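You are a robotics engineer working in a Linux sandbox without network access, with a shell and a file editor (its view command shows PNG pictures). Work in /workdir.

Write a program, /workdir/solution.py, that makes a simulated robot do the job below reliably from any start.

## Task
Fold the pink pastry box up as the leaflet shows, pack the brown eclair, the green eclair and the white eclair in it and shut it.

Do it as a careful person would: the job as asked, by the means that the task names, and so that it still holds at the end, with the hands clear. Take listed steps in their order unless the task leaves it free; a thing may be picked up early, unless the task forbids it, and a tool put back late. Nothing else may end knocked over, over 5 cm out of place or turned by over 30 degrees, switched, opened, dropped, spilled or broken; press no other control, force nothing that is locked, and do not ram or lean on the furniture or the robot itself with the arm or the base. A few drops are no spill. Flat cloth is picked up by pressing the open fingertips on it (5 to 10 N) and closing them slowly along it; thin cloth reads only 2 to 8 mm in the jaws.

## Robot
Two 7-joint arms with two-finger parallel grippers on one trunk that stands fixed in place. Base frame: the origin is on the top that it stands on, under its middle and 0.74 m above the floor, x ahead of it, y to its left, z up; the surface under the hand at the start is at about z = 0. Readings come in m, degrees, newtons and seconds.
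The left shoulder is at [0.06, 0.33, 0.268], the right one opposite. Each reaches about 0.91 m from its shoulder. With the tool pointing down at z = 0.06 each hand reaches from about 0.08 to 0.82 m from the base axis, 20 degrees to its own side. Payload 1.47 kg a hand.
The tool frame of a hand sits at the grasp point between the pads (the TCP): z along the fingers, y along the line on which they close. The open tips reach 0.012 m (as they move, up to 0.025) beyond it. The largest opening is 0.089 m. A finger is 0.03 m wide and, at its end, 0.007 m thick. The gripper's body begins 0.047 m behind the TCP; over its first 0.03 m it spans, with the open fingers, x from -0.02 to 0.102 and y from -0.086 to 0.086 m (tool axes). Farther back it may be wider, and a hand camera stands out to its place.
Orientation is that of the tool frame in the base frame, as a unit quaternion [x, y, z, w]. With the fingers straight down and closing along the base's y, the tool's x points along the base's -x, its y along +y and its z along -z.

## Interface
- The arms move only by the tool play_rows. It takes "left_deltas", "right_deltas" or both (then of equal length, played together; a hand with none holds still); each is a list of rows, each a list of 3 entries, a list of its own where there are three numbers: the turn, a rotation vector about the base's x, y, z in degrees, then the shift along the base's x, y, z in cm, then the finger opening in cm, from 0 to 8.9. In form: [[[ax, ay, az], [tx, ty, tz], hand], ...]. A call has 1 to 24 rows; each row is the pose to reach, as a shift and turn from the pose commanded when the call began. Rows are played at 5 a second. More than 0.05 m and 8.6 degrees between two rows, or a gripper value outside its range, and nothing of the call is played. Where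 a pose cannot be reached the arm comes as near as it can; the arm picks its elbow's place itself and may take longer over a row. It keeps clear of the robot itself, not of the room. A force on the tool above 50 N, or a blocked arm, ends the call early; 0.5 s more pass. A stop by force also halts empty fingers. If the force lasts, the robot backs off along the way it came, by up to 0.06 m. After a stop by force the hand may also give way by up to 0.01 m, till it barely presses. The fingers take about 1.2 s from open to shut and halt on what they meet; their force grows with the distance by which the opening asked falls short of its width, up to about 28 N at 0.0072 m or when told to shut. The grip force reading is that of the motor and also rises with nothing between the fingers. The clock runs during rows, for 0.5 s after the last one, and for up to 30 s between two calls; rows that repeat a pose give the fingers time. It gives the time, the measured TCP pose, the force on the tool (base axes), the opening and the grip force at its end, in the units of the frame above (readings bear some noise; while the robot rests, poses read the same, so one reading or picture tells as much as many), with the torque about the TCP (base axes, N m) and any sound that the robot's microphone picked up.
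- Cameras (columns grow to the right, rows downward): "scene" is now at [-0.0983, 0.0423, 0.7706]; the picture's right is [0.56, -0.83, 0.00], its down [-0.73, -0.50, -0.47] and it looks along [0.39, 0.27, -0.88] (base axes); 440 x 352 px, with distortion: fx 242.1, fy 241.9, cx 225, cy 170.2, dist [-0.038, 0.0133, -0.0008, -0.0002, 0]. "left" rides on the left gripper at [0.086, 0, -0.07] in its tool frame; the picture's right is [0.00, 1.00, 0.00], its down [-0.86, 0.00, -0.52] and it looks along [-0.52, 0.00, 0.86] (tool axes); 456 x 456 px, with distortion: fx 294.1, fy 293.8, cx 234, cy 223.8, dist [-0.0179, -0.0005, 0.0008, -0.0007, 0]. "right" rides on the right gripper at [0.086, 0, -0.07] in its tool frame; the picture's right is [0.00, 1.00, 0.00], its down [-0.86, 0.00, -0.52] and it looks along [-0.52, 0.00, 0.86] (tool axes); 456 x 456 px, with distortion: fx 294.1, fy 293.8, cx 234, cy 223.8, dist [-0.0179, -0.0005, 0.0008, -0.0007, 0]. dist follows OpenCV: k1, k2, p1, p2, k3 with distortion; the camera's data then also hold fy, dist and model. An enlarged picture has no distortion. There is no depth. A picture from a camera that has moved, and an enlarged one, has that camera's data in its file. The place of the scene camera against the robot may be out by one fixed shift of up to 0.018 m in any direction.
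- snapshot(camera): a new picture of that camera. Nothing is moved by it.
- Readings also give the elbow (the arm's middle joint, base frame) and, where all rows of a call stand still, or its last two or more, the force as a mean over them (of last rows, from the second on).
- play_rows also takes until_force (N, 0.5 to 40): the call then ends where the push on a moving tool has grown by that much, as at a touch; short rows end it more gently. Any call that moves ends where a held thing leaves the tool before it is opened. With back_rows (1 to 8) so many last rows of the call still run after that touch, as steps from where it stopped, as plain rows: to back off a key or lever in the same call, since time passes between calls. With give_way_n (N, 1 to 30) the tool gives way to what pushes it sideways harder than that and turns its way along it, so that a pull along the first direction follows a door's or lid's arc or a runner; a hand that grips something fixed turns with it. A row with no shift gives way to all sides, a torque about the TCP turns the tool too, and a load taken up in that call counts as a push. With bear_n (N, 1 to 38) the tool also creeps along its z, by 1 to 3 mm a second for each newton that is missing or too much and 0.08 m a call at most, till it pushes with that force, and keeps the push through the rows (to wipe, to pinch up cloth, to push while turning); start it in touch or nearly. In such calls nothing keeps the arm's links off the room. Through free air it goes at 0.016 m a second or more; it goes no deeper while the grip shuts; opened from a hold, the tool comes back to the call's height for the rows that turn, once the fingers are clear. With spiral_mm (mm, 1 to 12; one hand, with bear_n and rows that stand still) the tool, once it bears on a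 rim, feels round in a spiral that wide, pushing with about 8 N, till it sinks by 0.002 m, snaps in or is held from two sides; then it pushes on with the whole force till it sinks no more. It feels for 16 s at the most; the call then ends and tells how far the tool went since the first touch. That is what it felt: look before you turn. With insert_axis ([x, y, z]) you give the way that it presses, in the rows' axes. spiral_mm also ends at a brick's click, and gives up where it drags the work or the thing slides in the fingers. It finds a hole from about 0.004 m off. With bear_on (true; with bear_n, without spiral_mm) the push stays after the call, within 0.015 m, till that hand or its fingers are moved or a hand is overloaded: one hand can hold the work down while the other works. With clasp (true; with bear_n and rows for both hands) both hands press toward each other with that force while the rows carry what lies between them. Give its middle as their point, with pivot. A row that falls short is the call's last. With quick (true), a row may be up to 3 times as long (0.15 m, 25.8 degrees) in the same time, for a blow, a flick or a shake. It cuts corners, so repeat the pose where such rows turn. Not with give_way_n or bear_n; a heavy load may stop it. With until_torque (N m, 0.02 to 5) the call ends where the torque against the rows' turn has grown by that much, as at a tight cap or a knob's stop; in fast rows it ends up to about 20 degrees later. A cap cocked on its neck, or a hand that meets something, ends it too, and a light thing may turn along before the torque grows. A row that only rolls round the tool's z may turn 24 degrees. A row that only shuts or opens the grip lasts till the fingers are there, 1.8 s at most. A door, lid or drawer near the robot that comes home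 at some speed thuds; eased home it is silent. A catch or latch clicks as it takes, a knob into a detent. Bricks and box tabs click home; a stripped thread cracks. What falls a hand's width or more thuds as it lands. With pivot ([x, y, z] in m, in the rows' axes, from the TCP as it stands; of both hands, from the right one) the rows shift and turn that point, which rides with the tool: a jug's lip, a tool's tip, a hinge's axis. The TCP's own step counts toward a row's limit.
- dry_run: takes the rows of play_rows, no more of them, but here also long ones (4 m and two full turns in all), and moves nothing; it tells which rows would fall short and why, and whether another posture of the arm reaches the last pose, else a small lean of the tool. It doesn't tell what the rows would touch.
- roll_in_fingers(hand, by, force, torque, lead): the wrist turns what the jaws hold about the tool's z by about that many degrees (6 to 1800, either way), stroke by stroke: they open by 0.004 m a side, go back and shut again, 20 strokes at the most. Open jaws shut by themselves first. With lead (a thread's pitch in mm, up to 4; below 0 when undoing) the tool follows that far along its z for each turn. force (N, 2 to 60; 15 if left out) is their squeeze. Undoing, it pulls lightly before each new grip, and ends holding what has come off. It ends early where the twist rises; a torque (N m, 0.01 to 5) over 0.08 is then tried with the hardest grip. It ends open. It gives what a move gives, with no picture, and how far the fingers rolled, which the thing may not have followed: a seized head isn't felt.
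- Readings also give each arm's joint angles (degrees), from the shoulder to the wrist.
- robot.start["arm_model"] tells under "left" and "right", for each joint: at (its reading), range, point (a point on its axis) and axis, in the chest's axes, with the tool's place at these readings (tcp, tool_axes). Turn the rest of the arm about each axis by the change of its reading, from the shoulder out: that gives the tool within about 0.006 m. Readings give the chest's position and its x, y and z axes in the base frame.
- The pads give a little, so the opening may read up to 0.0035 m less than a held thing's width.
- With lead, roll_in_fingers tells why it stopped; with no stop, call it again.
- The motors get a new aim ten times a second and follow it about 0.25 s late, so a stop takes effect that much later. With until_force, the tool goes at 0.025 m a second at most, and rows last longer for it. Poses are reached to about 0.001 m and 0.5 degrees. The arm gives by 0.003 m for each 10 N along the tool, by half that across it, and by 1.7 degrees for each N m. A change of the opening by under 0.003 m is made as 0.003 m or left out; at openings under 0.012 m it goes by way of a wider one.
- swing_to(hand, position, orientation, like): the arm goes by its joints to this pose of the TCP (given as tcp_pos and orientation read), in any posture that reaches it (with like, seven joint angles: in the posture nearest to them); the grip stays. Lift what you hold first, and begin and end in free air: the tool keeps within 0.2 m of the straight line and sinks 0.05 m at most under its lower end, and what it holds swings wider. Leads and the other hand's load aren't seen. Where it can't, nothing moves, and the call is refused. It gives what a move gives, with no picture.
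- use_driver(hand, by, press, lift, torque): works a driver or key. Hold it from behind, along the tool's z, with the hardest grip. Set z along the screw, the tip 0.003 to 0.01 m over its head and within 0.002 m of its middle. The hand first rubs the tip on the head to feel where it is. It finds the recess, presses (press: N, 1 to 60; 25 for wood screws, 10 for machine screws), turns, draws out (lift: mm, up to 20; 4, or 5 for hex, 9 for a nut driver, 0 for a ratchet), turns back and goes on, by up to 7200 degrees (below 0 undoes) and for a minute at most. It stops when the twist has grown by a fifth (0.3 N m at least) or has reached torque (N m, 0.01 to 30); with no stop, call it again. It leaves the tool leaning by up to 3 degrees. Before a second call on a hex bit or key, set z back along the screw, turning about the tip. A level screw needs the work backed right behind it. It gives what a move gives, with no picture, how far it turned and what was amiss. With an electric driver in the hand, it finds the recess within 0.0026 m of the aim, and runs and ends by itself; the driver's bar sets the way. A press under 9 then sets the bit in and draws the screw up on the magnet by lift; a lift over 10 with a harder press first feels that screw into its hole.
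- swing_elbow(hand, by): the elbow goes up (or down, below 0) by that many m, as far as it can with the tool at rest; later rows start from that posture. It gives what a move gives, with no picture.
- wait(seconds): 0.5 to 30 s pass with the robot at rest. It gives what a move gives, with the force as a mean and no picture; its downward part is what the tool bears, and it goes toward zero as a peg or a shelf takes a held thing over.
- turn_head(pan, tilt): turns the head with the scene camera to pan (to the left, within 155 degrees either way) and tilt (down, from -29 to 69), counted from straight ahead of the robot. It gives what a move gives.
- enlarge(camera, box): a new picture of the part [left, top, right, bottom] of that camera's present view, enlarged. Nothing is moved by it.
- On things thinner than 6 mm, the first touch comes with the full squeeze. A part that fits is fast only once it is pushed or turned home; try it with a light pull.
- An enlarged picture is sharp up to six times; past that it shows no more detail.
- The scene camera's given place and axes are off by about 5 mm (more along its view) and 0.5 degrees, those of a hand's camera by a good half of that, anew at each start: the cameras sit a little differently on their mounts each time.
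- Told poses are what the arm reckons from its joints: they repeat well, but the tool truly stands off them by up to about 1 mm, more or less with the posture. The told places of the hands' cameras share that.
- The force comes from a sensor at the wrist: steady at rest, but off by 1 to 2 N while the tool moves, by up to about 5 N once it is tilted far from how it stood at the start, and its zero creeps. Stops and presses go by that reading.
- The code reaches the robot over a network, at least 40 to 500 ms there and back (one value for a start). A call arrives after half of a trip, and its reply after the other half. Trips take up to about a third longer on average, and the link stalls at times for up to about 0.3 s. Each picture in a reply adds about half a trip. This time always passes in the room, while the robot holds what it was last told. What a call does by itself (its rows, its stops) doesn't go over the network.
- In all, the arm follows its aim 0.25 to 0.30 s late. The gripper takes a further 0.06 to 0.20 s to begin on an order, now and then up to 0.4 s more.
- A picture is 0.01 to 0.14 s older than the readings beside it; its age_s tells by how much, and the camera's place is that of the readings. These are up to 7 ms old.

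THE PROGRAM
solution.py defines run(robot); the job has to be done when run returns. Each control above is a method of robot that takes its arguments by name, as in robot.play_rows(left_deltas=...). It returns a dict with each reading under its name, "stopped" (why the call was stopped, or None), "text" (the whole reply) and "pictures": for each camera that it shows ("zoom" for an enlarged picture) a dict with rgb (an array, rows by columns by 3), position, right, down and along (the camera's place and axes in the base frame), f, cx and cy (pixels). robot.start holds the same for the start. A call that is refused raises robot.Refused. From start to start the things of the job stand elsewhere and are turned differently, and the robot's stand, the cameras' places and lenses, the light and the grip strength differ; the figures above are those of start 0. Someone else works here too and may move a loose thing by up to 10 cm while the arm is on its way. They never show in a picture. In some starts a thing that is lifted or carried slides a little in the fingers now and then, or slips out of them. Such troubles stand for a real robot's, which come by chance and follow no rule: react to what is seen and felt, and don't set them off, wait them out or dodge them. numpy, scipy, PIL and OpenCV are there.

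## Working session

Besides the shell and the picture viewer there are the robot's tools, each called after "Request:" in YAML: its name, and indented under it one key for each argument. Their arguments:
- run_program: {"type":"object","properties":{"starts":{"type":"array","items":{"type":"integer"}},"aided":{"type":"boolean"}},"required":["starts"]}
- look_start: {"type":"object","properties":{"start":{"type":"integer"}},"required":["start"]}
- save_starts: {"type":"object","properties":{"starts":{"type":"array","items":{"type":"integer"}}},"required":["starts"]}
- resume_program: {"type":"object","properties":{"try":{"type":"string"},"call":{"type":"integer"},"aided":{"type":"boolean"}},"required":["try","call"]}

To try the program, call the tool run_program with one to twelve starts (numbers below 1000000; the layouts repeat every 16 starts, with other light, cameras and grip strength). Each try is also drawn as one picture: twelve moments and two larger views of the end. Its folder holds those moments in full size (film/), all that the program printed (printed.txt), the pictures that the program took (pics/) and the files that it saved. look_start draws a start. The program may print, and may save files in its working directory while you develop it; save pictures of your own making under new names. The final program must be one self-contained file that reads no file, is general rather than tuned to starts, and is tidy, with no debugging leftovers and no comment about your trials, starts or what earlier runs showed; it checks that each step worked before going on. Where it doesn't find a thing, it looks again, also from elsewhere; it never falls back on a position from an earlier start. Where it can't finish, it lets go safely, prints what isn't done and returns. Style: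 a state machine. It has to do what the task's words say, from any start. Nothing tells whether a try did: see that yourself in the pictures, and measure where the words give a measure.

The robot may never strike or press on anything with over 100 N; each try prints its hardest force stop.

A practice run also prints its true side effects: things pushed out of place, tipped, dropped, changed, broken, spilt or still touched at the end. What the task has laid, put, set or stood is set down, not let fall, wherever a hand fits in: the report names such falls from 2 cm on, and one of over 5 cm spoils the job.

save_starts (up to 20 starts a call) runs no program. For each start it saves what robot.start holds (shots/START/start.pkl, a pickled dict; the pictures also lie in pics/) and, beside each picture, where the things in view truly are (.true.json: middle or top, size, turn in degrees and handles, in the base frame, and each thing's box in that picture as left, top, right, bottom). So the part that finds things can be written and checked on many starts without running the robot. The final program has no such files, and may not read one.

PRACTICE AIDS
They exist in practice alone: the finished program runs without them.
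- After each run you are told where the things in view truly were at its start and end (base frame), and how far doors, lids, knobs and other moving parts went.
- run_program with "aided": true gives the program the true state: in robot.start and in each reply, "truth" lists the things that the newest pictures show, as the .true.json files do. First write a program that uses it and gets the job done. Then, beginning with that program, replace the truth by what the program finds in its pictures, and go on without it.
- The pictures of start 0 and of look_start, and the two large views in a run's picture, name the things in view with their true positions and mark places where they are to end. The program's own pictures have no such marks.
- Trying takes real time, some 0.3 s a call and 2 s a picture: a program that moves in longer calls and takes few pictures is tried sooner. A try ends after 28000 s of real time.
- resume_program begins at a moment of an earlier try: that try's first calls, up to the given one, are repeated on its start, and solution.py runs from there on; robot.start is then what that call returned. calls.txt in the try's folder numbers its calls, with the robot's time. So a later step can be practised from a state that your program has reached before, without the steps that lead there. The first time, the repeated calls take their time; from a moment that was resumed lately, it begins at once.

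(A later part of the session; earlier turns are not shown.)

```bash
cd /workdir; cat src/a_geometry.py src/g_stage.py
```

```text
"""Folds the pastry box as its leaflet shows, packs the three eclairs and shuts the lid."""
import contextlib
import copy
import enum
import functools
import itertools
import re

import cv2
import numpy as np
from scipy import ndimage
from scipy.spatial import ConvexHull
from scipy.spatial.transform import Rotation

HANDS = ("left", "right")
OTHER = {"left": "right", "right": "left"}
X, Y, Z = np.eye(3)
RANDOM = np.random.default_rng(0)


class Trouble(Exception):
    """A step did not go as it should; the state machine decides what follows."""


class Refusal(Trouble):
    """A move cannot be made; nothing has been touched."""


# ---------------------------------------------------------------- geometry

def unit(v):
    v = np.asarray(v, float)
    return v / np.linalg.norm(v, axis=-1, keepdims=True)


def length(v):
    return np.sqrt(np.einsum("...i,...i", v, v))


def turn(axis, degrees):
    return Rotation.from_rotvec(unit(axis) * np.radians(degrees)).as_matrix()


def about(axis, radians):
    """Stacks of turns about a coordinate axis (1 for y, 2 for z)."""
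    i, j = (axis + 1) % 3, (axis + 2) % 3
    m = np.zeros(np.shape(radians) + (3, 3))
    m[..., axis, axis] = 1
    m[..., i, i] = m[..., j, j] = np.cos(radians)
    m[..., j, i] = np.sin(radians)
    m[..., i, j] = -m[..., j, i]
    return m


def heading(degrees):
    return turn(Z, degrees)[:, 0]


def bearing(v):
    return np.degrees(np.arctan2(v[1], v[0]))


def wrap(degrees, period=360):
    return (degrees + period / 2) % period - period / 2


def transposed(m):
    return np.swapaxes(m, -1, -2)


def apply(m, v):
    return (m @ np.asarray(v)[..., None])[..., 0]


def pointing_down(yaw, lean=0.0, toward=0.0):
    """Tool axes with the camera side at `yaw` and the wrist leaning to the bearing `toward`."""
    return turn(heading(toward + 90), lean) @ turn(Z, yaw) @ np.diag([1.0, -1.0, -1.0])


class Place:
    """Where a thing stands on the table: a point and a yaw."""

    def __init__(self, x, y, yaw):
        self.origin = np.array([x, y, 0.0])
        self.yaw = yaw
        self.pose = np.array([x, y, yaw], float)
        self.axes = turn(Z, yaw)

    def to_base(self, points):
        return np.asarray(points) @ self.axes.T + self.origin

    def to_local(self, points):
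        return (np.asarray(points) - self.origin) @ self.axes

    def moved(self, dx, dy, dyaw=0.0):
        return Place(self.origin[0] + dx, self.origin[1] + dy, self.yaw + dyaw)


def placed(points, poses):
    """The points of a thing for each of a stack of poses (x, y, yaw)."""
    return points @ transposed(about(2, np.radians(poses[:, 2]))) + (poses * [1, 1, 0])[:, None]


def grid(*ranges):
    return np.stack(np.meshgrid(*ranges, indexing="ij"), -1).reshape(-1, len(ranges))


def block_distance(points, low, high):
    beyond = np.maximum(np.asarray(low) - points, points - np.asarray(high))
    return length(np.maximum(beyond, 0)) + np.minimum(beyond.max(-1), 0)


def rim_points(outline, spacing):
    """Points along an outline, and the outward direction at each."""
    points, normals = [], []
    for a, b in zip(outline, np.roll(outline, -1, 0)):
        n = int(length(b - a) / spacing) + 1
        points += [a + (b - a) * (k + 0.5) / n for k in range(n)]
        normals += [unit(np.cross(b - a, Z))] * n
    return np.array(points), np.array(normals)


# ---------------------------------------------------------------- the box
# Box frame: origin under the middle of the floor, x to the right side, y to the lid.

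CARD = 0.003


class Panel:
    """A stiff piece of the blank: its outline when flat and the crease that it hangs on."""

    def __init__(self, parent, crease, outward, outline):
        self.parent = parent
        self.pivot = np.array([crease[0] / 1000, crease[1] / 1000, CARD / 2])
        self.outward = np.array([*outward, 0.0])
        self.axis = np.cross(self.outward, Z)
        self.outline = np.array([[x / 1000, y / 1000, CARD / 2] for x, y in outline])
        if np.cross(self.outline, np.roll(self.outline, -1, 0))[:, 2].sum() < 0:
            self.outline = self.outline[::-1]
        self.low = self.outline.min(0) - Z * CARD / 2
        self.high = self.outline.max(0) + Z * CARD / 2
        self.sides = ConvexHull(self.outline[:, :2]).equations
        self.depth = ((self.outline - self.pivot) @ self.outward).max()


def blank_panels():
    """The cut of the blank, in mm."""
    def mirrored(half):
        return half + [(-x, y) for x, y in reversed(half)]

    panels = {
        "floor": Panel(None, (0, 0), (0, 1), mirrored([(76.5, -69), (76.5, 69)])),
        "front wall": Panel("floor", (0, -69), (0, -1), mirrored([(78, -69), (78, -121)])),
        "wall top": Panel("front wall", (0, -121), (0, -1), mirrored([(74, -121), (74, -128)])),
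        "inner wall": Panel("wall top", (0, -128), (0, -1), mirrored(
            [(73.5, -128), (71, -177), (59, -177), (57, -179.5), (26, -179.5), (24, -177)])),
        "back wall": Panel("floor", (0, 69), (0, 1), mirrored([(76.5, 69), (76.5, 120)])),
        "lid": Panel("back wall", (0, 120), (0, 1), mirrored([(72, 120), (72, 247.5)])),
        "lid flap": Panel("lid", (0, 247.5), (0, 1), mirrored([(66.5, 247.5), (56, 290)])),
    }
    for word, s in (("left", -1), ("right", 1)):
        side = word + " side"
        panels[side] = Panel("floor", (76.5 * s, 0), (s, 0), [
            (x * s, y) for x, y in [(76.5, -66), (127.5, -66), (127.5, 66), (76.5, 66)]])
        for end, e in (("front", -1), ("back", 1)):
            panels[f"{word} {end} ear"] = Panel(side, (76.5 * s, 66 * e), (0, e), [
                (x * s, y * e) for x, y in
                [(79.5, 66), (125.5, 66), (125.5, 105), (115.5, 125), (79.5, 125)]])
        panels[word + " lid wing"] = Panel("lid", (72 * s, 184), (s, 0), [
            (x * s, y) for x, y in [(72, 126), (80.5, 127.5), (89, 133), (98, 142.5), (106.5, 156),
                                    (114.5, 173), (114.5, 224), (72, 241.5)]])
    return panels


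PANELS = blank_panels()


def lineage(name):
    """A panel and those that it hangs on."""
    return [name] + lineage(PANELS[name].parent) if name else []


def panel_frames(angles):
    """For each panel the turn and shift that take its flat points to the folded box frame."""
    frames = {None: (np.eye(3), np.zeros(3))}
    for name, panel in PANELS.items():
        axes, shift = frames[panel.parent]
        fold = turn(panel.axis, angles.get(name, 0.0))
        frames[name] = (axes @ fold, shift + axes @ (panel.pivot - fold @ panel.pivot))
    del frames[None]
    return frames



# ---------------------------------------------------------------- the steps of the leaflet

FRONT = ("front wall", "wall top", "inner wall")
LID = ("lid", "lid flap", "left lid wing", "right lid wing")


def card_points(angles):
    return np.vstack([np.vstack([PANELS[name].outline, rim_points(PANELS[name].outline, 0.05)[0]]) @ axes.T + shift
                      for name, (axes, shift) in panel_frames(angles).items()])


def card_room(world, points):
    """Clearance of stacks of card points from the things, and from the stand, whose feet clear flat card."""
    things = np.minimum(world.leaflet_distance(points), world.tray_distance(points))
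    stand = np.min([pillar_distance(points, hand) for hand in HANDS]
                   + [length(points - centre) - radius for centre, radius in zip(POST[:6], POST_RADIUS)], 0)
    return (np.minimum(things, world.wall_distance(points)).min(-1),
            np.where(points[..., 2] > 0.012, stand, 1).min(-1))


class Step:
    """A fold by one hand while the other holds the box. It has worked once its panel is at `enough` degrees."""

    def __init__(self, work, holder, enough, result, sweep=(), worked=()):
        self.name, self.work, self.holder = work.name, work, holder
        self.enough, self.result, self.sweep, self.worked = enough, result, sweep, worked
        self.title, self.witness, self.angles = "folding the " + work.name, work.name, None

    def is_done(self, world):
        return world.angles[self.name] >= self.enough

    def prepare(self, angles):
        """Works out the ways, and the points that the card will newly pass through."""
        if angles != self.angles:
            self.angles, self.ways = dict(angles), {}
            now = card_points(angles)
            later = np.array([card_points({**angles, **state}) for state in (self.result, *self.sweep)])
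            self.swept = np.vstack([now[:1], later[length(later - now) > 0.003]])

    def best(self, rig, world, box, angles):
        """The cost and the choices of the best team with the box at that place."""
        def options(hand, part, most, worked=()):
            if part not in self.ways:
                self.ways[part] = part.ways(angles)
            return choices(world, box, angles, hand, rig.joints(hand), self.ways[part], most, worked)

        self.prepare(angles)
        best = (np.inf, None)
        for hand in HANDS if min(card_room(world, box.to_base(self.swept))) > 0 else ():
            workers = options(hand, self.work, 40, self.worked)
            if workers and workers[0].cost < best[0]:
                best = min(best, self.helped(workers, functools.partial(options, OTHER[hand])), key=lambda team: team[0])
        return best

    def helped(self, workers, options):
        return best_team(workers, options(self.holder, 200))

    def run(self, rig, world, team):
        worker, holder = team
        self.holder.hold(rig, world.box, holder.hand, holder.way)
        self.work.do(rig, world.box, worker.hand, worker.way)
        self.holder.let_go(rig, world.box, holder.hand, holder.way)


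class Locking(Step):
    """Rolls the front wall over the ears and clicks its tabs into the floor."""

    def __init__(self):
        square = FRONT + ("left side", "right side", "left front ear", "right front ear")
        super().__init__(Rolling(), Squaring(), 255, dict.fromkeys(square, 90), worked=FRONT)
        self.seating, self.witness = Seating(), "front wall"

    def is_done(self, world):
        return world.angles["front wall"] > 83 and sum(world.angles[name] for name in FRONT) >= self.enough

    def helped(self, workers, options):
        holders, seaters, best = options(self.holder, 200), options(self.seating, 200, FRONT), (np.inf, None)
        for worker in workers:
            cost, team = best_team([worker], holders)
            more, second = best_team([Choice(worker.hand, worker.way, worker.joints[-1:], 0)], seaters)
            if (cost + more) * 0.7 < best[0]:
                best = ((cost + more) * 0.7, team + second[1:])
        return best

    def run(self, rig, world, team):
        worker, _, seater = team
        super().run(rig, world, team[:2])
        world.angles.update(self.result)
        rig.grip(seater.hand, 0)
        travel(rig, world, {seater.hand: seater.joints[0]})
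        self.seating.do(rig, world.box, seater.hand, seater.way)
        self.work.let_go(rig, world.box, worker.hand, worker.way)


class Closing(Step):
    """One hand brings the lid over while the other tucks its flap in."""

    def __init__(self):
        super().__init__(Shutting(), Tucking(), 172, {"back wall": 88, "lid": 93, "lid flap": 86}, [{"back wall": 70}], LID)

    def is_done(self, world):
        return world.angles["back wall"] + world.angles["lid"] >= self.enough

    def run(self, rig, world, team):
        box, shutting, tucking = world.box, self.work, self.holder
        (pusher, push), (tucker, tuck) = ((choice.hand, choice.way) for choice in team)
        astride = functools.partial(shutting.astride, push.tool)
        tucking.hold(rig, box, tucker, tuck)
        rig.through(pusher, box.to_base(push.path), step=0.012)
        rig.play({pusher: track(box, np.linspace(push.path[-1], astride(57), 9), push.tool, np.linspace(0, shutting.GAP, 9))})
        tucking.let_go(rig, box, tucker, tuck)
        rig.through(pusher, box.to_base(astride(64)), step=0.004)
        bend, lead = np.split(tuck.path, [len(tucking.BEND)])
        rig.through(tucker, box.to_base(bend), step=0.006)
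        rig.play({pusher: track(box, [astride(stage[0]) for stage in tucking.LEAD], push.tool, shutting.GAP),
                  tucker: track(box, lead, tuck.tool, 0)}, until_force=15)
        rig.through(tucker, box.to_base([lead[-1] - 0.02 * Y, tuck.points[0]]))
        rig.through(pusher, box.to_base(astride(93)), step=0.003, until_force=15)
        rig.through(pusher, box.to_base(np.array([astride(88), push.points[-1]]) + 0.003 * Y), step=0.005)


def folding_steps():
    """The steps in their order; those in one group may go in any order."""
    words = (("left", -1), ("right", 1))
    sides = [Step(Raising(f"{word} side", 141, (-0.045, 0, 0.045)),
                  Pressing([(-0.03 * s, y) for y in (-0.04, 0, 0.045)], 90 + 90 * s, 34),
                  55, {f"{word} side": 69}, [{f"{word} side": 25}]) for word, s in words]
    ears = [[Step(Sweeping(f"{word} {end} ear", over), Pressing([(0, y)], 90 * np.sign(y), 12), rest - 12, {f"{word} {end} ear": rest})
             for word, _ in words] for end, over, rest, y in (("back", 164, 82, -0.15), ("front", 140, 72, 0.2))]
    front = Step(RaisingFront(), Pressing([(x, 0.045) for x in (-0.03, 0, 0.03)], 90, 34),
                 35, {"front wall": 52, "inner wall": 22}, [{"front wall": 15}], FRONT)
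    wings = [Step(Raising(f"{word} lid wing", 166, (-0.0145 * s,)),
                  Pressing([(-0.025 * s, 0.17), (-0.025 * s, 0.22)], 90 + 90 * s, 34),
                  72, {f"{word} lid wing": 86}, [{f"{word} lid wing": 25}]) for word, s in words]
    flap = Step(Raising("lid flap", 100, (0,)), Pressing([(0, 0.14), (0, 0.16)], -90, 34), 30, {"lid flap": 48})
    lifting = Step(Lifting(), Pressing([(-0.02, -0.03), (0.02, -0.03)], -90, 20), 10, {"back wall": 16}, [{"back wall": 40}], LID)
    pushing = Step(Pushing(), Pressing([(0, -0.03)], -90, 20), 27, {"back wall": 38}, [{"back wall": 70}], LID)
    return [sides, *ears, [front], [Locking()], wings + [flap], [lifting], [pushing]]
```

```bash
cd /workdir; cat src/h_eyes.py src/j_job.py
```

```text
class Eyes:
    """Takes pictures and keeps the world up to date with them."""

    CAMERA = np.array([0.086, 0, -0.07])     # a hand's camera and the middle of its free view, in tool axes
    SIGHT = unit([-0.42, 0, 0.9])
    NEARBY = grid(np.arange(-0.14, 0.15, 0.02), np.arange(-0.14, 0.15, 0.02), np.arange(-48, 49, 8))

    def __init__(self, rig, world):
        self.rig, self.world = rig, world
        self.offsets = np.zeros((len(CAMERAS), 9))
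        self.known = np.diag(MOUNT_ERROR ** -2)

    def view(self, camera, box=None):
        robot = self.rig.robot
        picture = robot.enlarge(camera=camera, box=box)["pictures"]["zoom"] if box else robot.snapshot(camera=camera)["pictures"][camera]
        return View(camera, picture, [self.rig.spheres(hand) for hand in HANDS], self.offsets[CAMERAS.index(camera)])

    def head_view(self, pan):
        self.rig.call("turn_head", pan=pan, tilt=69)
        self.scene = self.view("scene")
        return self.scene

    def face(self, point):
        """Turns the head to a point unless that is well inside its view."""
        if np.abs(self.scene.project(point) - self.scene.centre).max() > 0.4 * self.scene.focal[0]:
            self.head_view(float(np.clip(bearing(point - POST[-1]), -150, 150)))

    def close_view(self, points):
        """The part of the head's view that holds the points, enlarged."""
        pixels = self.scene.project(points)
        corners = np.clip([pixels.min(0) - 18, pixels.max(0) + 18], 0, self.scene.pink.shape[::-1])
        return self.view("scene", corners.astype(int).ravel().tolist() if np.ptp(corners, axis=0).min() > 30 else None)

    def hand_view(self, target, distance, hands=HANDS, yaws=range(0, 360, 30)):
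        """Brings a hand's camera over a point; None if no hand can look there."""
        ways = []
        for yaw, lean, more in itertools.product(yaws, (20, 0), (0, 0.06)):
            tool = pointing_down(yaw, lean, yaw + 180)
            ways.append(Way([-tool @ (self.CAMERA + self.SIGHT * (distance + more))], tool, 0.089, more * 8 - lean / 40))
        team = lone_team(self.rig, self.world, Place(*target[:2], 0), {}, ways, hands)[1]
        if team:
            take_places(self.rig, self.world, team)
            return self.view(team[0].hand)
        return None

    def survey(self):
        """Finds the table, the leaflet and the blank; gives the views."""
        world = self.world
        views = [self.head_view(pan) for pan in (-130, -65, 65, 130, 0)]
        world.table, clearness = find_table(views)
        views += [self.view(hand) for hand in HANDS]
        world.leaflet, likeness = find_leaflet(views, table_poses(world, 0.02, range(0, 360, 8)))
        if abs(wrap(world.leaflet.yaw - world.table.yaw)) > 90:
            world.table = world.table.moved(0, 0, 180)
        first = find_box(views, world, table_poses(world, 0.025, range(0, 360, 8)))[0]
        turned = find_box(views, world, table_poses(world, 0.025, first.yaw + np.arange(60, 300, 8)))[0]
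        world.box = max(first, turned, key=lambda place: self.fit_blank(views, place))
        if clearness < 1 or likeness < 0.1 or self.fit_blank(views, world.box) < 0.6:
            raise Trouble("the table, the leaflet or the blank is not to be seen")
        return views

    def fit_blank(self, views, place):
        """Fits the flat blank, and the cameras' offsets with it; tells how well its outline agrees."""
        self.offsets[:] = 0
        fit = Fit(views, np.append(place.pose, np.zeros(len(PANELS))), np.append((0.02, 0.02, 5), [0.01] * len(PANELS)),
                  self.offsets, np.diag(MOUNT_ERROR ** -2), (0.02, 0.012, 0.008, 0.005, 0.003, 0.003))
        self.known = np.linalg.inv(fit.errors[len(fit.state):, len(fit.state):])
        self.calibration = self.offsets.copy()
        self.world.box = Place(*fit.state[:3])
        return fit.agreement

    def calibrate(self):
        """Looks at the blank from two sides with each hand, which shows how the cameras sit."""
        world, views = self.world, []
        middle = world.box.to_base(0.03 * Y)
        for hand in HANDS:
            views.append(self.hand_view(middle, 0.36, [hand]))
            yaw = bearing(self.rig.pose(hand)[1][:, 0])
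            views.append(self.hand_view(middle, 0.25, [hand], yaw + np.arange(100, 261, 20)))
            views.append(self.close_view(world.box.to_base(card_points({}))))
        if self.fit_blank([view for view in views if view], world.box) < 0.7:
            raise Trouble("the views of the blank do not agree")

    def leaflet(self):
        """Finds the leaflet anew; tells how far it is from where it was thought to be."""
        world, old = self.world, self.world.leaflet
        self.face(old.origin)
        views, box = [self.close_view(old.to_base(CORNERS * 0.28 + 0.1 * Z))], Shape(world.box_state())
        near, far = (find_leaflet(views, old.pose + shifts, box) for shifts in (np.zeros((1, 3)), self.NEARBY))
        if far[1] < 0.06:
            raise Trouble("the leaflet is not where it should be")
        world.leaflet = (far if far[1] > 1.25 * near[1] else near)[0]
        return length(world.leaflet.origin - old.origin)

    def fit(self, views, state, spread):
        fits = []
        for reaches in ((0.012, 0.008, 0.005, 0.003, 0.003), (0.004, 0.003, 0.003)):
            self.offsets[:] = self.calibration
            fits.append(Fit(views, state, np.append((0.01, 0.01, 3), spread), self.offsets, self.known, reaches))
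        return max(fits, key=lambda fit: fit.score)

    def measure(self, views, guesses, unsure):
        """The best fit: searches the table around if need be, and tries all angles for doubtful panels."""
        world = self.world
        loose = [name for name in PANELS if set(lineage(name)) & set(unsure)]
        spread = [12 if name in unsure else 3 if name in loose or axes[2, 2] < 0.998 else 0.01
                  for name, (axes, _) in panel_frames(world.angles).items()]
        best = max((self.fit(views, state, spread) for state in guesses), key=lambda fit: fit.score)
        if best.agreement < 0.7:
            place = find_box(views, world, world.box.pose + self.NEARBY)[0]
            best = max(best, *(self.fit(views, np.append(place.pose, state[3:]), spread) for state in guesses),
                       key=lambda fit: fit.found.sum() * fit.agreement)
        for name in loose * 2:
            family = np.array([name in lineage(other) for other in PANELS])
            if best.found[family].sum() < 0.7 * best.expected[family].sum() + (6 if name in unsure else -4):
                trials, cuts = np.tile(best.state, (41, 1)), family[RIM_PANEL] & RIM_IS_CUT
                trials[1:, 3 + list(PANELS).index(name)] = np.linspace(-24 if "ear" in name else 0, 132, 40)
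                found, expected = np.stack([edge_counts(views, trial, 0.004, cuts) for trial in trials], 1)
                k = edge_score(found, expected).argmax()
                if found[k].sum() > found[0].sum() + (3 if name in unsure else 8):
                    best = max(best, self.fit(views, trials[k], spread), key=lambda fit: fit.score)
        self.offsets[:] = self.calibration
        return best

    def box_views(self):
        world = self.world
        self.face(world.box.origin)
        return [self.view(hand) for hand in HANDS] + [self.close_view(world.box.to_base(card_points(world.angles)))]

    def box(self, expected=(), wanted=()):
        """Measures the box's place and folds anew. `expected` holds the angles that a step should have changed.

        A hand looks from other sides till the place and the angles of the `wanted` panels are certain.
        """
        world, guesses = self.world, [self.world.box_state()]
        if expected:
            world.angles.update(expected)
            guesses.insert(0, world.box_state())
        views = self.box_views()
        for distance in (0.24, 0.34, 0.28, None):
            fit = self.measure(views, guesses, expected)
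            if fit.is_plausible():
                world.box = Place(*fit.state[:3])
                if fit.is_certain(wanted) or not distance:
                    world.angles.update(zip(PANELS, fit.state[3:]))
                    return
            view = distance and self.hand_view(world.box.to_base(0.05 * Y), distance, yaws=RANDOM.uniform(0, 360, 5))
            if view:
                views += [view, self.close_view(world.box.to_base(CORNERS * 0.25))]
        raise Trouble("the box is not to be made out")

    def confirm_box(self):
        """A last look before the hands go down; as they may hide much, it counts only if it is clear."""
        world, floor = self.world, PANELS["floor"].outline
        fit = self.measure(self.box_views(), [world.box_state()], ())
        off = length(Place(*fit.state[:3]).to_base(floor) - world.box.to_base(floor)).max()
        if fit.is_plausible() and (fit.is_certain() or off > 0.008):
            world.box = Place(*fit.state[:3])
        if fit.expected.sum() > 30 and (off > 0.008 or fit.agreement < 0.5):
            raise Refusal("the box is not where it was")

    def eclairs(self, views):
        found = find_eclairs(views, self.world, 0.15)
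        self.world.eclairs.update(found)
        return found


# ---------------------------------------------------------------- the state machine

State = enum.Enum("State", "SURVEY FIND_TRAY CLEAR CALIBRATE PLAN SHIFT FOLD PICK CARRY FIND_ECLAIR "
                           "RESTORE RECOVER RETIRE DONE")

WORK_PLACE = np.array([0.25, 0, 0])
COMFORT = 3.8      # a team that costs more has little room
PATIENCE = 7       # setbacks at one step


class Job:
    """One method for each state; each gives the next state."""

    RESUME = {State.SHIFT: State.PLAN, State.FOLD: State.PLAN,
              State.PICK: State.FIND_ECLAIR, State.CARRY: State.FIND_ECLAIR}
    GIVE_UP = {State.RESTORE: State.RETIRE, State.RETIRE: State.DONE}

    def __init__(self, robot):
        self.rig, self.world = Rig(robot), World()
        self.eyes = Eyes(self.rig, self.world)
        self.groups = folding_steps() + packing_steps() + [[Closing()]]
        self.onward = []            # the place that the box is on its way to
        self.leaflet_home = None    # set while the leaflet stands aside
        self.unchecked = {}         # the folds of a step that was begun
        self.shifts = self.setbacks = 0

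    def run(self):
        state = State.SURVEY
        while state is not State.DONE:
            try:
                state = getattr(self, state.name.lower())()
            except Trouble as trouble:
                state = self.after_trouble(state, trouble)
        undone = [step.title for group in self.groups for step in group]
        undone += ["putting the leaflet back"] * bool(self.leaflet_home)
        print("Not done: " + ", ".join(undone) if undone else "The box is folded, packed and shut.")

    def after_trouble(self, state, trouble):
        print(f"{state.name}: {trouble}")
        self.setbacks += 0.4 if isinstance(trouble, Refusal) else 1
        if state is not State.RECOVER:
            self.resume = self.RESUME.get(state, state)
        if self.setbacks > PATIENCE:
            self.resume, self.setbacks = self.GIVE_UP.get(self.resume, State.RESTORE), 0
        return self.resume if State.DONE is self.resume or State.RECOVER is state else State.RECOVER

    def survey(self):
        rig = self.rig
        for hand in HANDS:
            rig.swing(hand, np.append(rig.joints(hand)[0], resting(rig, hand)[0].joints[0, 1:]))
        for hand in HANDS:
            for joints in np.linspace(rig.joints(hand), resting(rig, hand)[0].joints[0], int(abs(rig.joints(hand)[0]) / 45) + 2)[1:]:
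                rig.swing(hand, joints)
        self.overview = self.eyes.survey()
        return State.FIND_TRAY

    def find_tray(self):
        """Looks where the overview shows an eclair, then at what it left hidden."""
        world = self.world
        cues = [place.origin for place in find_eclairs(self.overview, world, 0.04).values()]
        hidden = table_poses(world, 0.04, [0])
        hidden = hidden[(world.table_margin(hidden) > 0.05) & ~np.any([view.sees(hidden) for view in self.overview], 0)]
        for _ in range(6):
            if not cues and len(hidden):
                cues = [hidden[(length(hidden[:, None] - hidden) < 0.13).sum(1).argmax()]]
            if cues:
                hidden = hidden[length(hidden - cues[0]) > 0.13]
                view = self.eyes.hand_view(cues.pop(0), 0.28)
                found = np.array([place.origin for place in self.eyes.eclairs([view] if view else []).values()])
                if len(found) == 3:
                    world.tray = Place(*found.mean(0)[:2], bearing(np.linalg.svd(found - found.mean(0))[2][0]))
                    return State.CLEAR
                cues = list(found[:1]) + cues
        raise Trouble("the eclairs are not to be seen")

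    def move_leaflet(self, goals):
        """Slides the leaflet to the first of the goals that it can reach; tells whether there was one."""
        rig, world = self.rig, self.world
        team, goal = leaflet_team(rig, world, goals)
        if team:
            take_places(rig, world, team)
            if self.eyes.leaflet() > 0.02:
                raise Refusal("the leaflet has been moved")
            self.leaflet_home = self.leaflet_home or world.leaflet
            slide_leaflet(rig, world, team[0].hand, team[0].way, goal)
            self.eyes.leaflet()
        return bool(team)

    def clear(self):
        """Slides the leaflet aside if it stands where the hands will work."""
        world = self.world
        if world.leaflet_distance(WORK_PLACE) < 0.2:
            goals = table_poses(world, 0.04, [world.leaflet.yaw])
            room = length(placed(LEAFLET_RIM, goals) - WORK_PLACE).min(1)
            order = np.argsort(0.1 * length(goals - world.leaflet.pose) - np.minimum(room, 0.36))
            self.move_leaflet(goals[order][room[order] > 0.2])
        return State.CALIBRATE

    def calibrate(self):
        self.eyes.calibrate()
        return State.PLAN

    def rate(self, step, box, angles):
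        """A step's best team; the box is shut only where it leaves the leaflet a way back."""
        cost, team = step.best(self.rig, self.world, box, angles)
        if team and isinstance(step, Closing) and self.leaflet_home:
            then = copy.copy(self.world)
            then.box, then.angles = box, {**angles, **step.result}
            if all(leaflet_track(then, goal) is None for goal in around(self.leaflet_home)[:4]):
                return np.inf, None
        return cost, team

    def plan(self):
        world = self.world
        self.groups = [group for group in self.groups if group]
        if not self.groups:
            return State.RESTORE
        plans = [(*self.rate(step, world.box, world.angles), step) for step in self.groups[0]]
        cost, self.team, self.step = min(plans, key=lambda plan: plan[0])
        if not self.team or (cost > COMFORT and not self.shifts):
            return State.SHIFT
        return State.PICK if isinstance(self.step, Packing) else State.FOLD

    def worth(self, box):
        """How well a place serves the coming steps, up to the first that it does not serve."""
        angles, total = dict(self.world.angles), 0
        for group in self.groups:
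            costs = []
            for step in group:
                costs.append(self.rate(step, box, angles)[0])
                if costs[-1] < np.inf:
                    angles.update(step.result)
                    total += 1 / (1 + (costs[-1] / COMFORT) ** 2)
            if max(costs) > COMFORT:
                break
        return total

    def shift(self):
        """Brings the box to a place where the hands have room for the next steps."""
        rig, world = self.rig, self.world
        self.shifts += 1
        mover = Carrying() if max(world.angles["left side"], world.angles["right side"]) > 48 else Dragging()
        tracks = itertools.chain(self.onward, box_tracks(world, mover.MOST_TURN))
        tracks = (track for track in tracks if any(self.rate(step, track[0], world.angles)[1] for step in self.groups[0]))
        tracks = [(world.box, None)] * bool(self.team) + list(itertools.islice(tracks, 16))
        self.onward = []
        for box, pose in sorted(tracks, key=lambda track: -self.worth(track[0])):
            if box is world.box:
                return State.PLAN
            team = lone_team(rig, world, world.box, world.angles, mover.ways(world, pose))[1]
            if team and self.shifts < 2 * PATIENCE:
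                take_places(rig, world, team)
                self.eyes.confirm_box()
                mover.do(rig, world.box, team[0].hand, team[0].way)
                world.box = Place(*pose)
                self.eyes.box()
                self.onward = [(box, box.pose)] * bool((box.pose != pose).any())
                return State.PLAN
        raise Trouble("no place on the table serves for the next step")

    def tick_off(self):
        done = self.step.is_done(self.world)
        if done:
            self.groups[0].remove(self.step)
            self.shifts = self.setbacks = 0
            self.onward = []
        return done

    def check_fold(self):
        """Looks at what a step has done to the box, and tells whether it has worked."""
        self.eyes.box(self.unchecked, [self.step.witness])
        self.unchecked = {}
        return self.tick_off()

    def fold(self):
        rig, world, step = self.rig, self.world, self.step
        take_places(rig, world, self.team[:2])
        self.eyes.confirm_box()
        self.unchecked = step.result
        step.run(rig, world, self.team)
        if not self.check_fold():
            raise Trouble(step.title + " has not worked")
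        return State.PLAN

    def pick(self):
        rig, world, packing = self.rig, self.world, self.step
        hand, expected = self.team[0].hand, world.eclairs[packing.colour]
        self.cues = [expected.origin]
        take_places(rig, world, self.team)
        self.eyes.confirm_box()
        if packing.colour not in self.eyes.eclairs([self.eyes.view(hand)]):
            raise Trouble(f"the {packing.colour} eclair is not where it was")
        packing.eclair = eclair = world.eclairs[packing.colour]
        if length(eclair.origin - expected.origin) > 0.012 or abs(wrap(eclair.yaw - expected.yaw, 180)) > 10:
            raise Refusal(f"the {packing.colour} eclair has been moved")
        self.frame, self.way = world.box, packing.adjusted(world.box, self.team[0].way, expected)
        self.cues += list(world.box.to_base(self.way.points[::-5]))
        packing.pick(rig, world.box, hand, self.way)
        return State.CARRY

    def carry(self):
        """Brings the eclair to the box, makes sure that the box is still there, and stows it."""
        rig, world, packing, hand, way = self.rig, self.world, self.step, self.team[0].hand, self.way
        packing.carry(rig, world.box, hand, way, slice(1, 2))
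        packing.carry(rig, world.box, hand, way, slice(1, way.rise + 1))
        self.eyes.confirm_box()
        packing.carry(rig, world.box, hand, way, slice(way.rise, -1))
        packing.stow(rig, world.box, hand, way)
        rig.shift(hand, 0.04 * Z, gap=0.089, rows=3)
        return State.FIND_ECLAIR

    def find_eclair(self):
        """Finds the eclair whose turn it is, and ticks it off if it lies in its slot."""
        colour, hand = self.step.colour, self.team[0].hand
        cues = [self.rig.pose(hand)[0], *self.cues, *(self.cues[0] + CORNERS * 0.08)]
        views = itertools.chain([self.eyes.view(hand)], (self.eyes.hand_view(cue, 0.26) for cue in cues))
        if not any(view and colour in self.eyes.eclairs([view]) for view in views):
            raise Trouble(f"the {colour} eclair is not to be seen")
        self.tick_off()
        return State.PLAN

    def restore(self):
        """Puts the leaflet back where it stood."""
        if self.leaflet_home:
            self.eyes.leaflet()
            if not self.move_leaflet(around(self.leaflet_home)):
                raise Trouble("the leaflet's way back is blocked")
            if length(self.world.leaflet.origin - self.leaflet_home.origin) > 0.04:
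                raise Trouble("the leaflet is not back in its place")
            self.leaflet_home = None
        return State.RETIRE

    def recover(self):
        """Lets go of whatever is held, lifts the hands and looks again."""
        rig, world = self.rig, self.world
        for choice in world.team:
            world.shunned[choice.hand].append(choice.joints[0])
        if rig.carrying:
            self.packing.put_back(rig, self.frame, self.hand, self.way)
        for hand in HANDS:
            withdraw(rig, hand)
        if self.unchecked:
            self.check_fold()
        elif self.resume is not State.SURVEY and world.box is not NOWHERE:
            self.eyes.box()
        return self.resume

    def retire(self):
        take_places(self.rig, self.world, [resting(self.rig, hand)[0] for hand in HANDS])
        return State.DONE


def run(robot):
    Job(robot).run()
```

```bash
cd /workdir; cat src/e_see.py
```

```text
# ---------------------------------------------------------------- seeing

ECLAIR = np.array([0.017, 0.048, 0.013])      # half sizes
PINK = 0.3


class View:
    """A picture, its camera, and how far away the robot's own parts are in it."""

    def __init__(self, camera, picture, hulls, offset):
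        self.camera, self.offset = camera, offset
        self.position = np.array(picture["position"])
        self.axes = np.array([picture["right"], picture["down"], picture["along"]]).T
        self.focal = np.array([picture["f"], picture.get("fy", picture["f"])])
        self.centre = np.array([picture["cx"], picture["cy"]])
        self.lens = picture.get("dist", [0] * 5)
        self.light = np.log(cv2.GaussianBlur(np.asarray(picture["rgb"], np.float32), (0, 0), 0.7) + 3)
        red, green, blue = np.moveaxis(self.light, -1, 0)
        self.pink = np.minimum(red + blue - 2 * green, 1.5 * (red - green))
        self.pixels = np.moveaxis(np.indices(red.shape)[::-1], 0, -1)
        rays = self.rays(self.pixels[1::4, 1::4] + 0.5)
        centres, radius = self.own_parts(hulls)
        centres = centres - self.position
        outside = length(centres) > radius + 0.012
        along = rays @ centres[outside].T
        hit = (along > 0) & (length(centres[outside]) ** 2 - along ** 2 < radius[outside] ** 2)
        self.robot_depth = cv2.resize(np.where(hit, along, 9).min(-1).astype(np.float32), red.shape[::-1],
                                      interpolation=cv2.INTER_NEAREST)

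    @staticmethod
    def own_parts(hulls):
        """Spheres round the post, the arms, the fingers' links and the arms' feet."""
        parts = [(POST[:-4], POST_RADIUS[:-4] - 0.004)]
        for hull in hulls:
            parts += [(hull, RADIUS + np.where(LINK < 7, 0.008, 0.005)), ((hull[-6:-4] + hull[-4:-2]) / 2, [0.025] * 2),
                      (hull[0] * [1, 1, 0] - np.outer((0, 0.07), X), [0.07, 0.045])]
        return (np.concatenate(part) for part in zip(*parts))

    def mount(self, offset=None):
        """The camera's true place and axes: shifts in the base's and in its own axes, and a turn."""
        offset = self.offset if offset is None else offset
        return self.position + offset[:3] + self.axes @ offset[3:6], self.axes @ Rotation.from_rotvec(offset[6:]).as_matrix()

    def bent(self, flat):
        k1, k2, p1, p2, k3 = self.lens
        r2 = np.minimum(length(flat)[..., None] ** 2, 3)
        return flat * (1 + r2 * (k1 + r2 * (k2 + r2 * k3)) + 2 * (flat @ [p2, p1])[..., None]) + r2 * [p2, p1]

    def project(self, points, offset=None):
        position, axes = self.mount(offset)
        seen = (points - position) @ axes
        flat = np.where(seen[..., 2:] > 0.02, seen[..., :2] / np.maximum(seen[..., 2:], 0.02), 9)
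        return self.bent(flat) * self.focal + self.centre

    def rays(self, pixels):
        flat = goal = (pixels - self.centre) / self.focal
        for _ in range(3):
            flat = flat + goal - self.bent(flat)
        return unit(np.concatenate([flat, np.ones_like(flat[..., :1])], -1)) @ self.mount()[1].T

    def on_level(self, pixels, height):
        position, rays = self.mount()[0], self.rays(pixels)
        return position + rays * (height - position[2]) / np.minimum(rays[..., 2:], -1e-3)

    def sees(self, points):
        return sample(self.robot_depth, self.project(points), cv2.INTER_NEAREST) > length(points - self.position)

    def uncovered(self, leaflet=None, box=None):
        """The pixels that show neither the robot nor the things given."""
        mask = self.robot_depth > 8
        if box:
            mask &= ~ndimage.binary_dilation(box.depth(self.mount()[0], self.rays(self.pixels)) < 8, iterations=4)
        if leaflet:
            axes, foot = leaflet.axes @ turn(X, LEAFLET_SLOPE), leaflet.to_base(-LEAFLET * Y)
            eye, rays = (self.mount()[0] - foot) @ axes, self.rays(self.pixels) @ axes
            far = -eye[2] / rays[..., 2]
            x, y, _ = np.moveaxis(eye + rays * far[..., None], -1, 0)
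            mask &= ~((far > 0) & (np.abs(x) < LEAFLET[0] + 0.01) & (y > 0) & (y < LEAFLET_FACE + 0.01))
        return mask


def sample(image, pixels, how=cv2.INTER_LINEAR):
    """An image's values at a list or a table of pixels; zero outside it."""
    found = cv2.remap(np.asarray(image, np.float32), np.array(pixels, np.float32, ndmin=3), None, how)
    return found.reshape(pixels.shape[:-1] + image.shape[2:])


class Template:
    """Points of a thing where a colour should show (positive weight) and where it should not."""

    def __init__(self, inside, outside, strictness=1):
        self.points = np.vstack([inside, outside])
        self.weights = np.concatenate([np.full(len(inside), 1 / len(inside)), np.full(len(outside), -1 / len(outside))])
        self.strictness = strictness

    def scores(self, evidence, poses):
        found = []
        for part in np.array_split(poses, len(poses) // 500 + 1):
            points = placed(self.points, part)
            votes = np.array([sample(image, view.project(points)) for view, image in evidence]) * self.weights
            found.append(np.minimum(votes, votes * self.strictness).sum((0, 2)))
        return np.concatenate(found)

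    def find(self, evidence, poses, step):
        """The best place among the poses and between them, and its score."""
        around = grid(*[(-1, 0, 1)] * 3) * step
        for keep in (60, 30, 15, 8, 4):
            around = around / 2
            poses = poses[np.argsort(-self.scores(evidence, poses))[:keep]]
            poses = np.unique((poses[:, None] + around).reshape(-1, 3).round(6), axis=0)
        scores = self.scores(evidence, poses)
        return Place(*poses[scores.argmax()]), scores.max()


def ring_template(outline, spacing, insets, outsets):
    points, normals = rim_points(outline, spacing)
    return Template(np.vstack([points - normals * d for d in insets]), np.vstack([points + normals * d for d in outsets]))


def on_face(spots):
    """Points of the leaflet from their places on its face, in mm from the middle of its foot."""
    return np.array(spots) / 1000 @ turn(X, LEAFLET_SLOPE).T[:2] - LEAFLET * Y


def find_table(views):
    """The rectangle of the table's size that has the clearest edges in the table's plane."""
    cell, size = 0.005, 461
    ticks = (np.arange(size) - size // 2) * cell
    plane = grid(ticks, ticks, [0]).reshape(size, size, 3)
    slope, count = 0, 1e-3
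    for view in views:
        known = ndimage.binary_erosion(view.sees(plane), iterations=3)[..., None, None]
        flat = cv2.medianBlur(sample(view.light, view.project(plane)), 5)
        slope, count = slope + np.stack(np.gradient(flat, axis=(0, 1)), -1) * known, count + known
    slope = np.float32(slope / count)
    a, b = (TABLE[:2] / cell).round().astype(int)
    best = (0, None)
    for yaw in np.arange(0, 180, 0.75):
        axes = turn(Z, yaw)
        pixels = (plane @ axes.T)[..., 1::-1] / cell + size // 2
        u, v = (sample(np.tanh(length(slope @ np.float32(axes[:2, i])) / 0.05), pixels) for i in (0, 1))
        ends, sides = ndimage.uniform_filter1d(u - v, 2 * b, 1), ndimage.uniform_filter1d(v - u, 2 * a, 0)
        score = ends[2 * a:, b:-b] + ends[:-2 * a, b:-b] + sides[a:-a, 2 * b:] + sides[a:-a, :-2 * b]
        if score.max() > best[0]:
            i, j = np.unravel_index(score.argmax(), score.shape)
            best = (score.max(), Place(*(axes @ plane[i + a, j + b])[:2], yaw))
    return best[::-1]


def table_poses(world, spacing, yaws):
    spots = world.table.to_base(grid(np.arange(-TABLE[0], TABLE[0], spacing), np.arange(-TABLE[1], TABLE[1], spacing), [0]))
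    return (spots[:, None] + np.outer(yaws, Z)).reshape(-1, 3)


def find_leaflet(views, poses, box=None):
    """Goes by its ten pink drawings."""
    drawings = np.vstack([grid((-152, -51, 51, 152), (141, 222)), [(-99, 48), (102, 48)]])
    inside = drawings[:, None] + [(0, 0), (-20, -5), (20, 5), (0, 15), (0, -15)]
    square = drawings[-1] + grid((-32, 0, 32), (-29, 0, 29))
    between = [grid((-200, -102, 0, 102, 200), (110, 182, 260)), grid((-152, -51, 51, 152), (95, 182, 268)),
               grid((-185, -160, -38, 10, 55, 149, 185), (20, 48, 76))]
    evidence = [(view, np.clip(view.pink - np.median(view.pink), 0, 0.35) * view.uncovered(box=box)) for view in views]
    return Template(on_face(np.vstack([*inside, square])), on_face(np.vstack(between))).find(evidence, poses, (0.02, 0.02, 8))


def find_box(views, world, poses):
    """Lays the box, folded as it is known to be, over what is pink."""
    frames = panel_frames(world.angles)

    def template(spacing, strictness):
        inside, outside = (np.vstack([(points + d * normals) @ axes.T + shift for name, (axes, shift) in frames.items()
                                      for points, normals in [rim_points(PANELS[name].outline, spacing)] for d in offsets])
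                           for offsets in ((-0.004,), (0.006, 0.018)))
        columns = outside[:, None] * [1, 1, 0] + np.outer(np.arange(0, 0.2, 0.004), Z)
        return Template(inside, outside[card_gap(frames, columns, 0) > 0.003], strictness)

    evidence = [(view, np.clip((view.pink - PINK) * 10, -1, 1) * view.uncovered(world.leaflet)) for view in views]
    poses = poses[np.argsort(-template(0.15, 1).scores(evidence, poses))[:600]]
    return template(0.015, 5).find(evidence, poses, (0.025, 0.025, 8))


def find_eclairs(views, world, least):
    """The places of the eclairs in view, by the colour of their icing."""
    ends = [heading(a) * ECLAIR[0] + Y * np.sign(90 - abs(wrap(a - 90))) * (ECLAIR[1] - ECLAIR[0]) for a in range(15, 360, 30)]
    template = ring_template(np.array(ends) + 0.015 * Z, 0.009, (0.0015, 0.004), (0.003, 0.007))
    evidence, spots = [], [np.empty((0, 3))]
    for view in views:
        shown = view.uncovered(world.leaflet)
        shown &= world.table_margin(view.on_level(view.pixels, 0)) > 0.015
        if shown.any():
            yellow = view.light @ np.float32([0.3, 0.7, -1])
            baked = np.clip(yellow - np.median(yellow[shown]) - 0.1, 0, 0.6) * shown
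            evidence.append((view, baked))
            spots.append(view.on_level(view.pixels[baked > 0.3], 0.015))
    cells = np.unique((np.vstack(spots) / 0.008).round(), axis=0)
    cells = np.unique((cells[:, None] + grid(range(-2, 3), range(-2, 3), [0])).reshape(-1, 3), axis=0)
    poses = (cells[:, None] * [0.008, 0.008, 0] + np.outer(range(0, 180, 12), Z)).reshape(-1, 3)
    found = {}
    for _ in range(4):
        if len(poses) and len(found) < 3:
            place, score = template.find(evidence, poses, (0.008, 0.008, 12))
            icing = place.to_base(grid((-0.006, 0, 0.006), np.linspace(-0.03, 0.03, 15), [0.028]))
            tints = [np.median(sample(view.light, view.project(icing))[view.sees(icing)], 0) - np.median(view.light[view.uncovered()], 0)
                     for view, _ in evidence if view.sees(icing).mean() > 0.5]
            if tints and score > least * len(tints):
                red, green, blue = np.mean(tints, 0)
                found.setdefault("green" if 2 * green - red - blue > 0.25 else "brown" if green < -0.45 else "white", place)
            spines = place.to_local(placed(np.outer((-0.033, 0, 0.033), Y), poses))
            poses = poses[block_distance(spines, -0.033 * Y, 0.033 * Y).min(1) > 0.027]
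    return found


CAMERAS = ("scene", *HANDS)
MOUNT_ERROR = np.repeat([(0.01, 0.005, 0.008), (0.0003, 0.003, 0.005), (0.0003, 0.003, 0.005)], 3)
RIMS = [rim_points(panel.outline, 0.007) for panel in PANELS.values()]
RIM_POINT, RIM_NORMAL = (np.vstack(part) for part in zip(*RIMS))
RIM_PANEL = np.repeat(np.arange(len(RIMS)), [len(points) for points, _ in RIMS])
RIM_IS_CUT = card_gap(panel_frames({}), (RIM_POINT + 0.001 * RIM_NORMAL)[:, None], 0) > 0
RIM_IS_CUT |= np.abs(RIM_NORMAL).max(1) < 0.9999


class Shape:
    """The box in the base frame for a state: x, y, yaw and the angle of each panel."""

    def __init__(self, state):
        box = Place(*state[:3])
        axes, shifts = zip(*panel_frames(dict(zip(PANELS, state[3:]))).values())
        self.axes, self.shifts = box.axes @ np.array(axes), box.to_base(shifts)

    def at(self, panels, points):
        return apply(self.axes[panels], points) + self.shifts[panels]

    def depth(self, eye, rays):
        """How far each ray goes till it meets card."""
        nearest = np.full(rays.shape[:-1], 9.0)
        for panel, axes, shift in zip(PANELS.values(), self.axes, self.shifts):
            start, way = (eye - shift) @ axes, rays @ axes
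            far = (CARD / 2 - start[2]) / way[..., 2]
            hits = start[:2] + way[..., :2] * far[..., None]
            inside = (hits @ panel.sides[:, :2].T + panel.sides[:, 2]).max(-1) < 0.0005
            nearest = np.where(inside & (far > 0), np.minimum(nearest, far), nearest)
        return nearest


class Edges:
    """Where a picture shows the edges that a shape should have, within `reach` m of them.

    Against the table an edge is the end of the pink; against card it is the bare strip of the cut.
    """

    def __init__(self, view, shape, reach, chosen=slice(None)):
        self.view, eye = view, view.mount()[0]
        panels, points = RIM_PANEL[chosen], RIM_POINT[chosen]
        sight = unit(shape.at(panels, points) - eye)
        outward, up = apply(shape.axes[panels], RIM_NORMAL[chosen]), shape.axes[panels, :, 2]
        along = np.cross(up, outward)
        across = unit(np.cross(along, sight))
        across *= np.where((across * outward).sum(1) > 0, 1, -1)[:, None]
        beside = np.array([shape.at(panels, points) + across * d for d in (0.003, 0.003 + reach / 2, 0.004 + reach)])
        over_card = shape.depth(eye, unit(beside - eye)) < 8
        free = ~over_card.any(0)
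        facing = -(sight * outward).sum(1) * RIM_IS_CUT[chosen]
        points = points + np.outer(np.sign((across * up).sum(1)) * np.where(facing > 0, -0.5, 1) * free, Z) * CARD / 2
        corner = shape.at(panels, points)
        far = length(corner - eye)
        strip = (over_card[0] & (facing * CARD > far / view.focal[0])
                 & (shape.depth(eye, unit(corner + 0.001 * outward - eye)) > far - 0.003))
        shown = (free | strip) & view.sees(beside).all(0) & view.sees(corner - reach * across)
        shown[shown] = self.foremost(*(a[shown] for a in (far, sight, across)))
        shown &= strip | (np.abs((sight * up).sum(1)) > 0.15)
        self.expected = panels[shown]
        points, corner, across, along, free, far = (a[shown] for a in (points, corner, across, along, free, far))
        pixel = far / view.focal[0]
        found, shift = self.search(corner, across, along, free, pixel, reach) if shown.any() else (free, far)
        self.panels, self.points, self.pixel = self.expected[found], points[found], pixel[found]
        self.goal = view.project(corner + across * shift[:, None])[found]
        self.normal = unit((view.project(corner + along * 0.001) - view.project(corner))[found, ::-1] * [1, -1])

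    @staticmethod
    def foremost(far, sight, across):
        """Of edges that cover each other in the picture only the nearest counts."""
        apart = (sight - sight[:, None]) * far[:, None]
        covers = (length(apart) < 0.005) & (np.abs((apart * across[:, None]).sum(-1)) < CARD)
        return ~(covers & (far < far[:, None] - 0.012)).any(1)

    def search(self, corner, across, along, free, pixel, reach):
        spacing = np.maximum(pixel / 2, 0.0005)
        half = int(reach / spacing.min()) + 6
        shifts = np.outer(spacing, np.arange(-half, half + 1))
        line = corner[:, None] + across[:, None] * shifts[..., None]
        pink = np.mean([sample(self.view.pink, self.view.project(line + along[:, None] * d))
                        for d in (-0.002, 0, 0.002)], 0)
        inner, outer, shifts = pink[:, :-10], pink[:, 10:], shifts[:, 5:-5]
        end = (pink[:, 3:-7] - pink[:, 7:-3]) * ((outer < PINK) & (inner - outer > 0.2))
        dip = np.minimum(inner, outer) - (pink[:, 4:-6] + pink[:, 6:-4]) / 2
        sign = np.maximum(np.where(free[:, None], end, dip), 0) * ((inner > PINK) & (np.abs(shifts) < reach))
        best = (sign / (1 + (shifts / reach) ** 2)).argmax(1)
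        weight = sign ** 2 * (np.abs(np.arange(sign.shape[1]) - best[:, None]) < 4)
        return sign.max(1) > 0.08, (weight * shifts).sum(1) / (weight.sum(1) + 1e-9)

    def misses(self, shape, offset):
        """In m at the card."""
        seen = self.view.project(shape.at(self.panels, self.points), offset)
        return ((seen - self.goal) * self.normal).sum(1) * self.pixel


def edge_counts(views, state, reach=0.0025, chosen=slice(None)):
    """For each panel, at how many points its edges are found, and at how many they should be."""
    shape = Shape(state)
    edges = [Edges(view, shape, reach, chosen) for view in views]
    return np.sum([[np.bincount(a, minlength=len(PANELS)) for a in (e.panels, e.expected)] for e in edges], 0)


def edge_score(found, expected):
    return found.sum(-1) - 0.35 * expected.sum(-1)


class Fit:
    """Adjusts a state of the box, and the cameras' offsets in place, to the pictures.

    `spread` tells how far the state may be out; `known` is the information on the offsets.
    """

    def __init__(self, views, state, spread, offsets, known, reaches):
        size = len(state)
        values = start = np.concatenate([state, offsets.ravel()])
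        prior = np.diag(np.concatenate([spread ** -2.0, np.zeros(offsets.size)]))
        prior[size:, size:] = known
        nudges = np.concatenate([spread, MOUNT_ERROR]) * 1e-3

        def misses(at, shape):
            mounts = dict(zip(CAMERAS, at[size:].reshape(3, -1)))
            return np.concatenate([e.misses(shape, mounts[e.view.camera]) for e in edges])

        for reach in reaches:
            shape = Shape(values[:size])
            edges = [Edges(view, shape, reach) for view in views]
            miss, noise = misses(values, shape), np.concatenate([0.0015 + e.pixel for e in edges])
            jac = np.array([misses(at, shape if i >= size else Shape(at[:size])) - miss
                            for i, at in enumerate(values + np.diag(nudges))]).T / nudges
            change = 0 * values
            for _ in range(4):
                weight = 1 / (1 + ((miss + jac @ change) / (reach / 4)) ** 2) / noise ** 2
                information = prior + jac.T * weight @ jac
                change = -np.linalg.solve(information, jac.T @ (weight * miss) + prior @ (values - start))
            values = values + change
            offsets[:] = values[size:].reshape(offsets.shape)
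        self.state, self.errors = values[:size], np.linalg.inv(information)
        self.found, self.expected = edge_counts(views, self.state)
        self.agreement = self.found.sum() / max(self.expected.sum(), 1)
        self.score = edge_score(self.found, self.expected)

    def is_plausible(self):
        return self.agreement > 0.6 and self.found.sum() > 30

    def is_certain(self, panels=()):
        limits = [0.0012, 0.0012, 0.5] + [4 if name in panels else np.inf for name in PANELS]
        return (np.sqrt(np.diag(self.errors))[:len(limits)] < limits).all()
```

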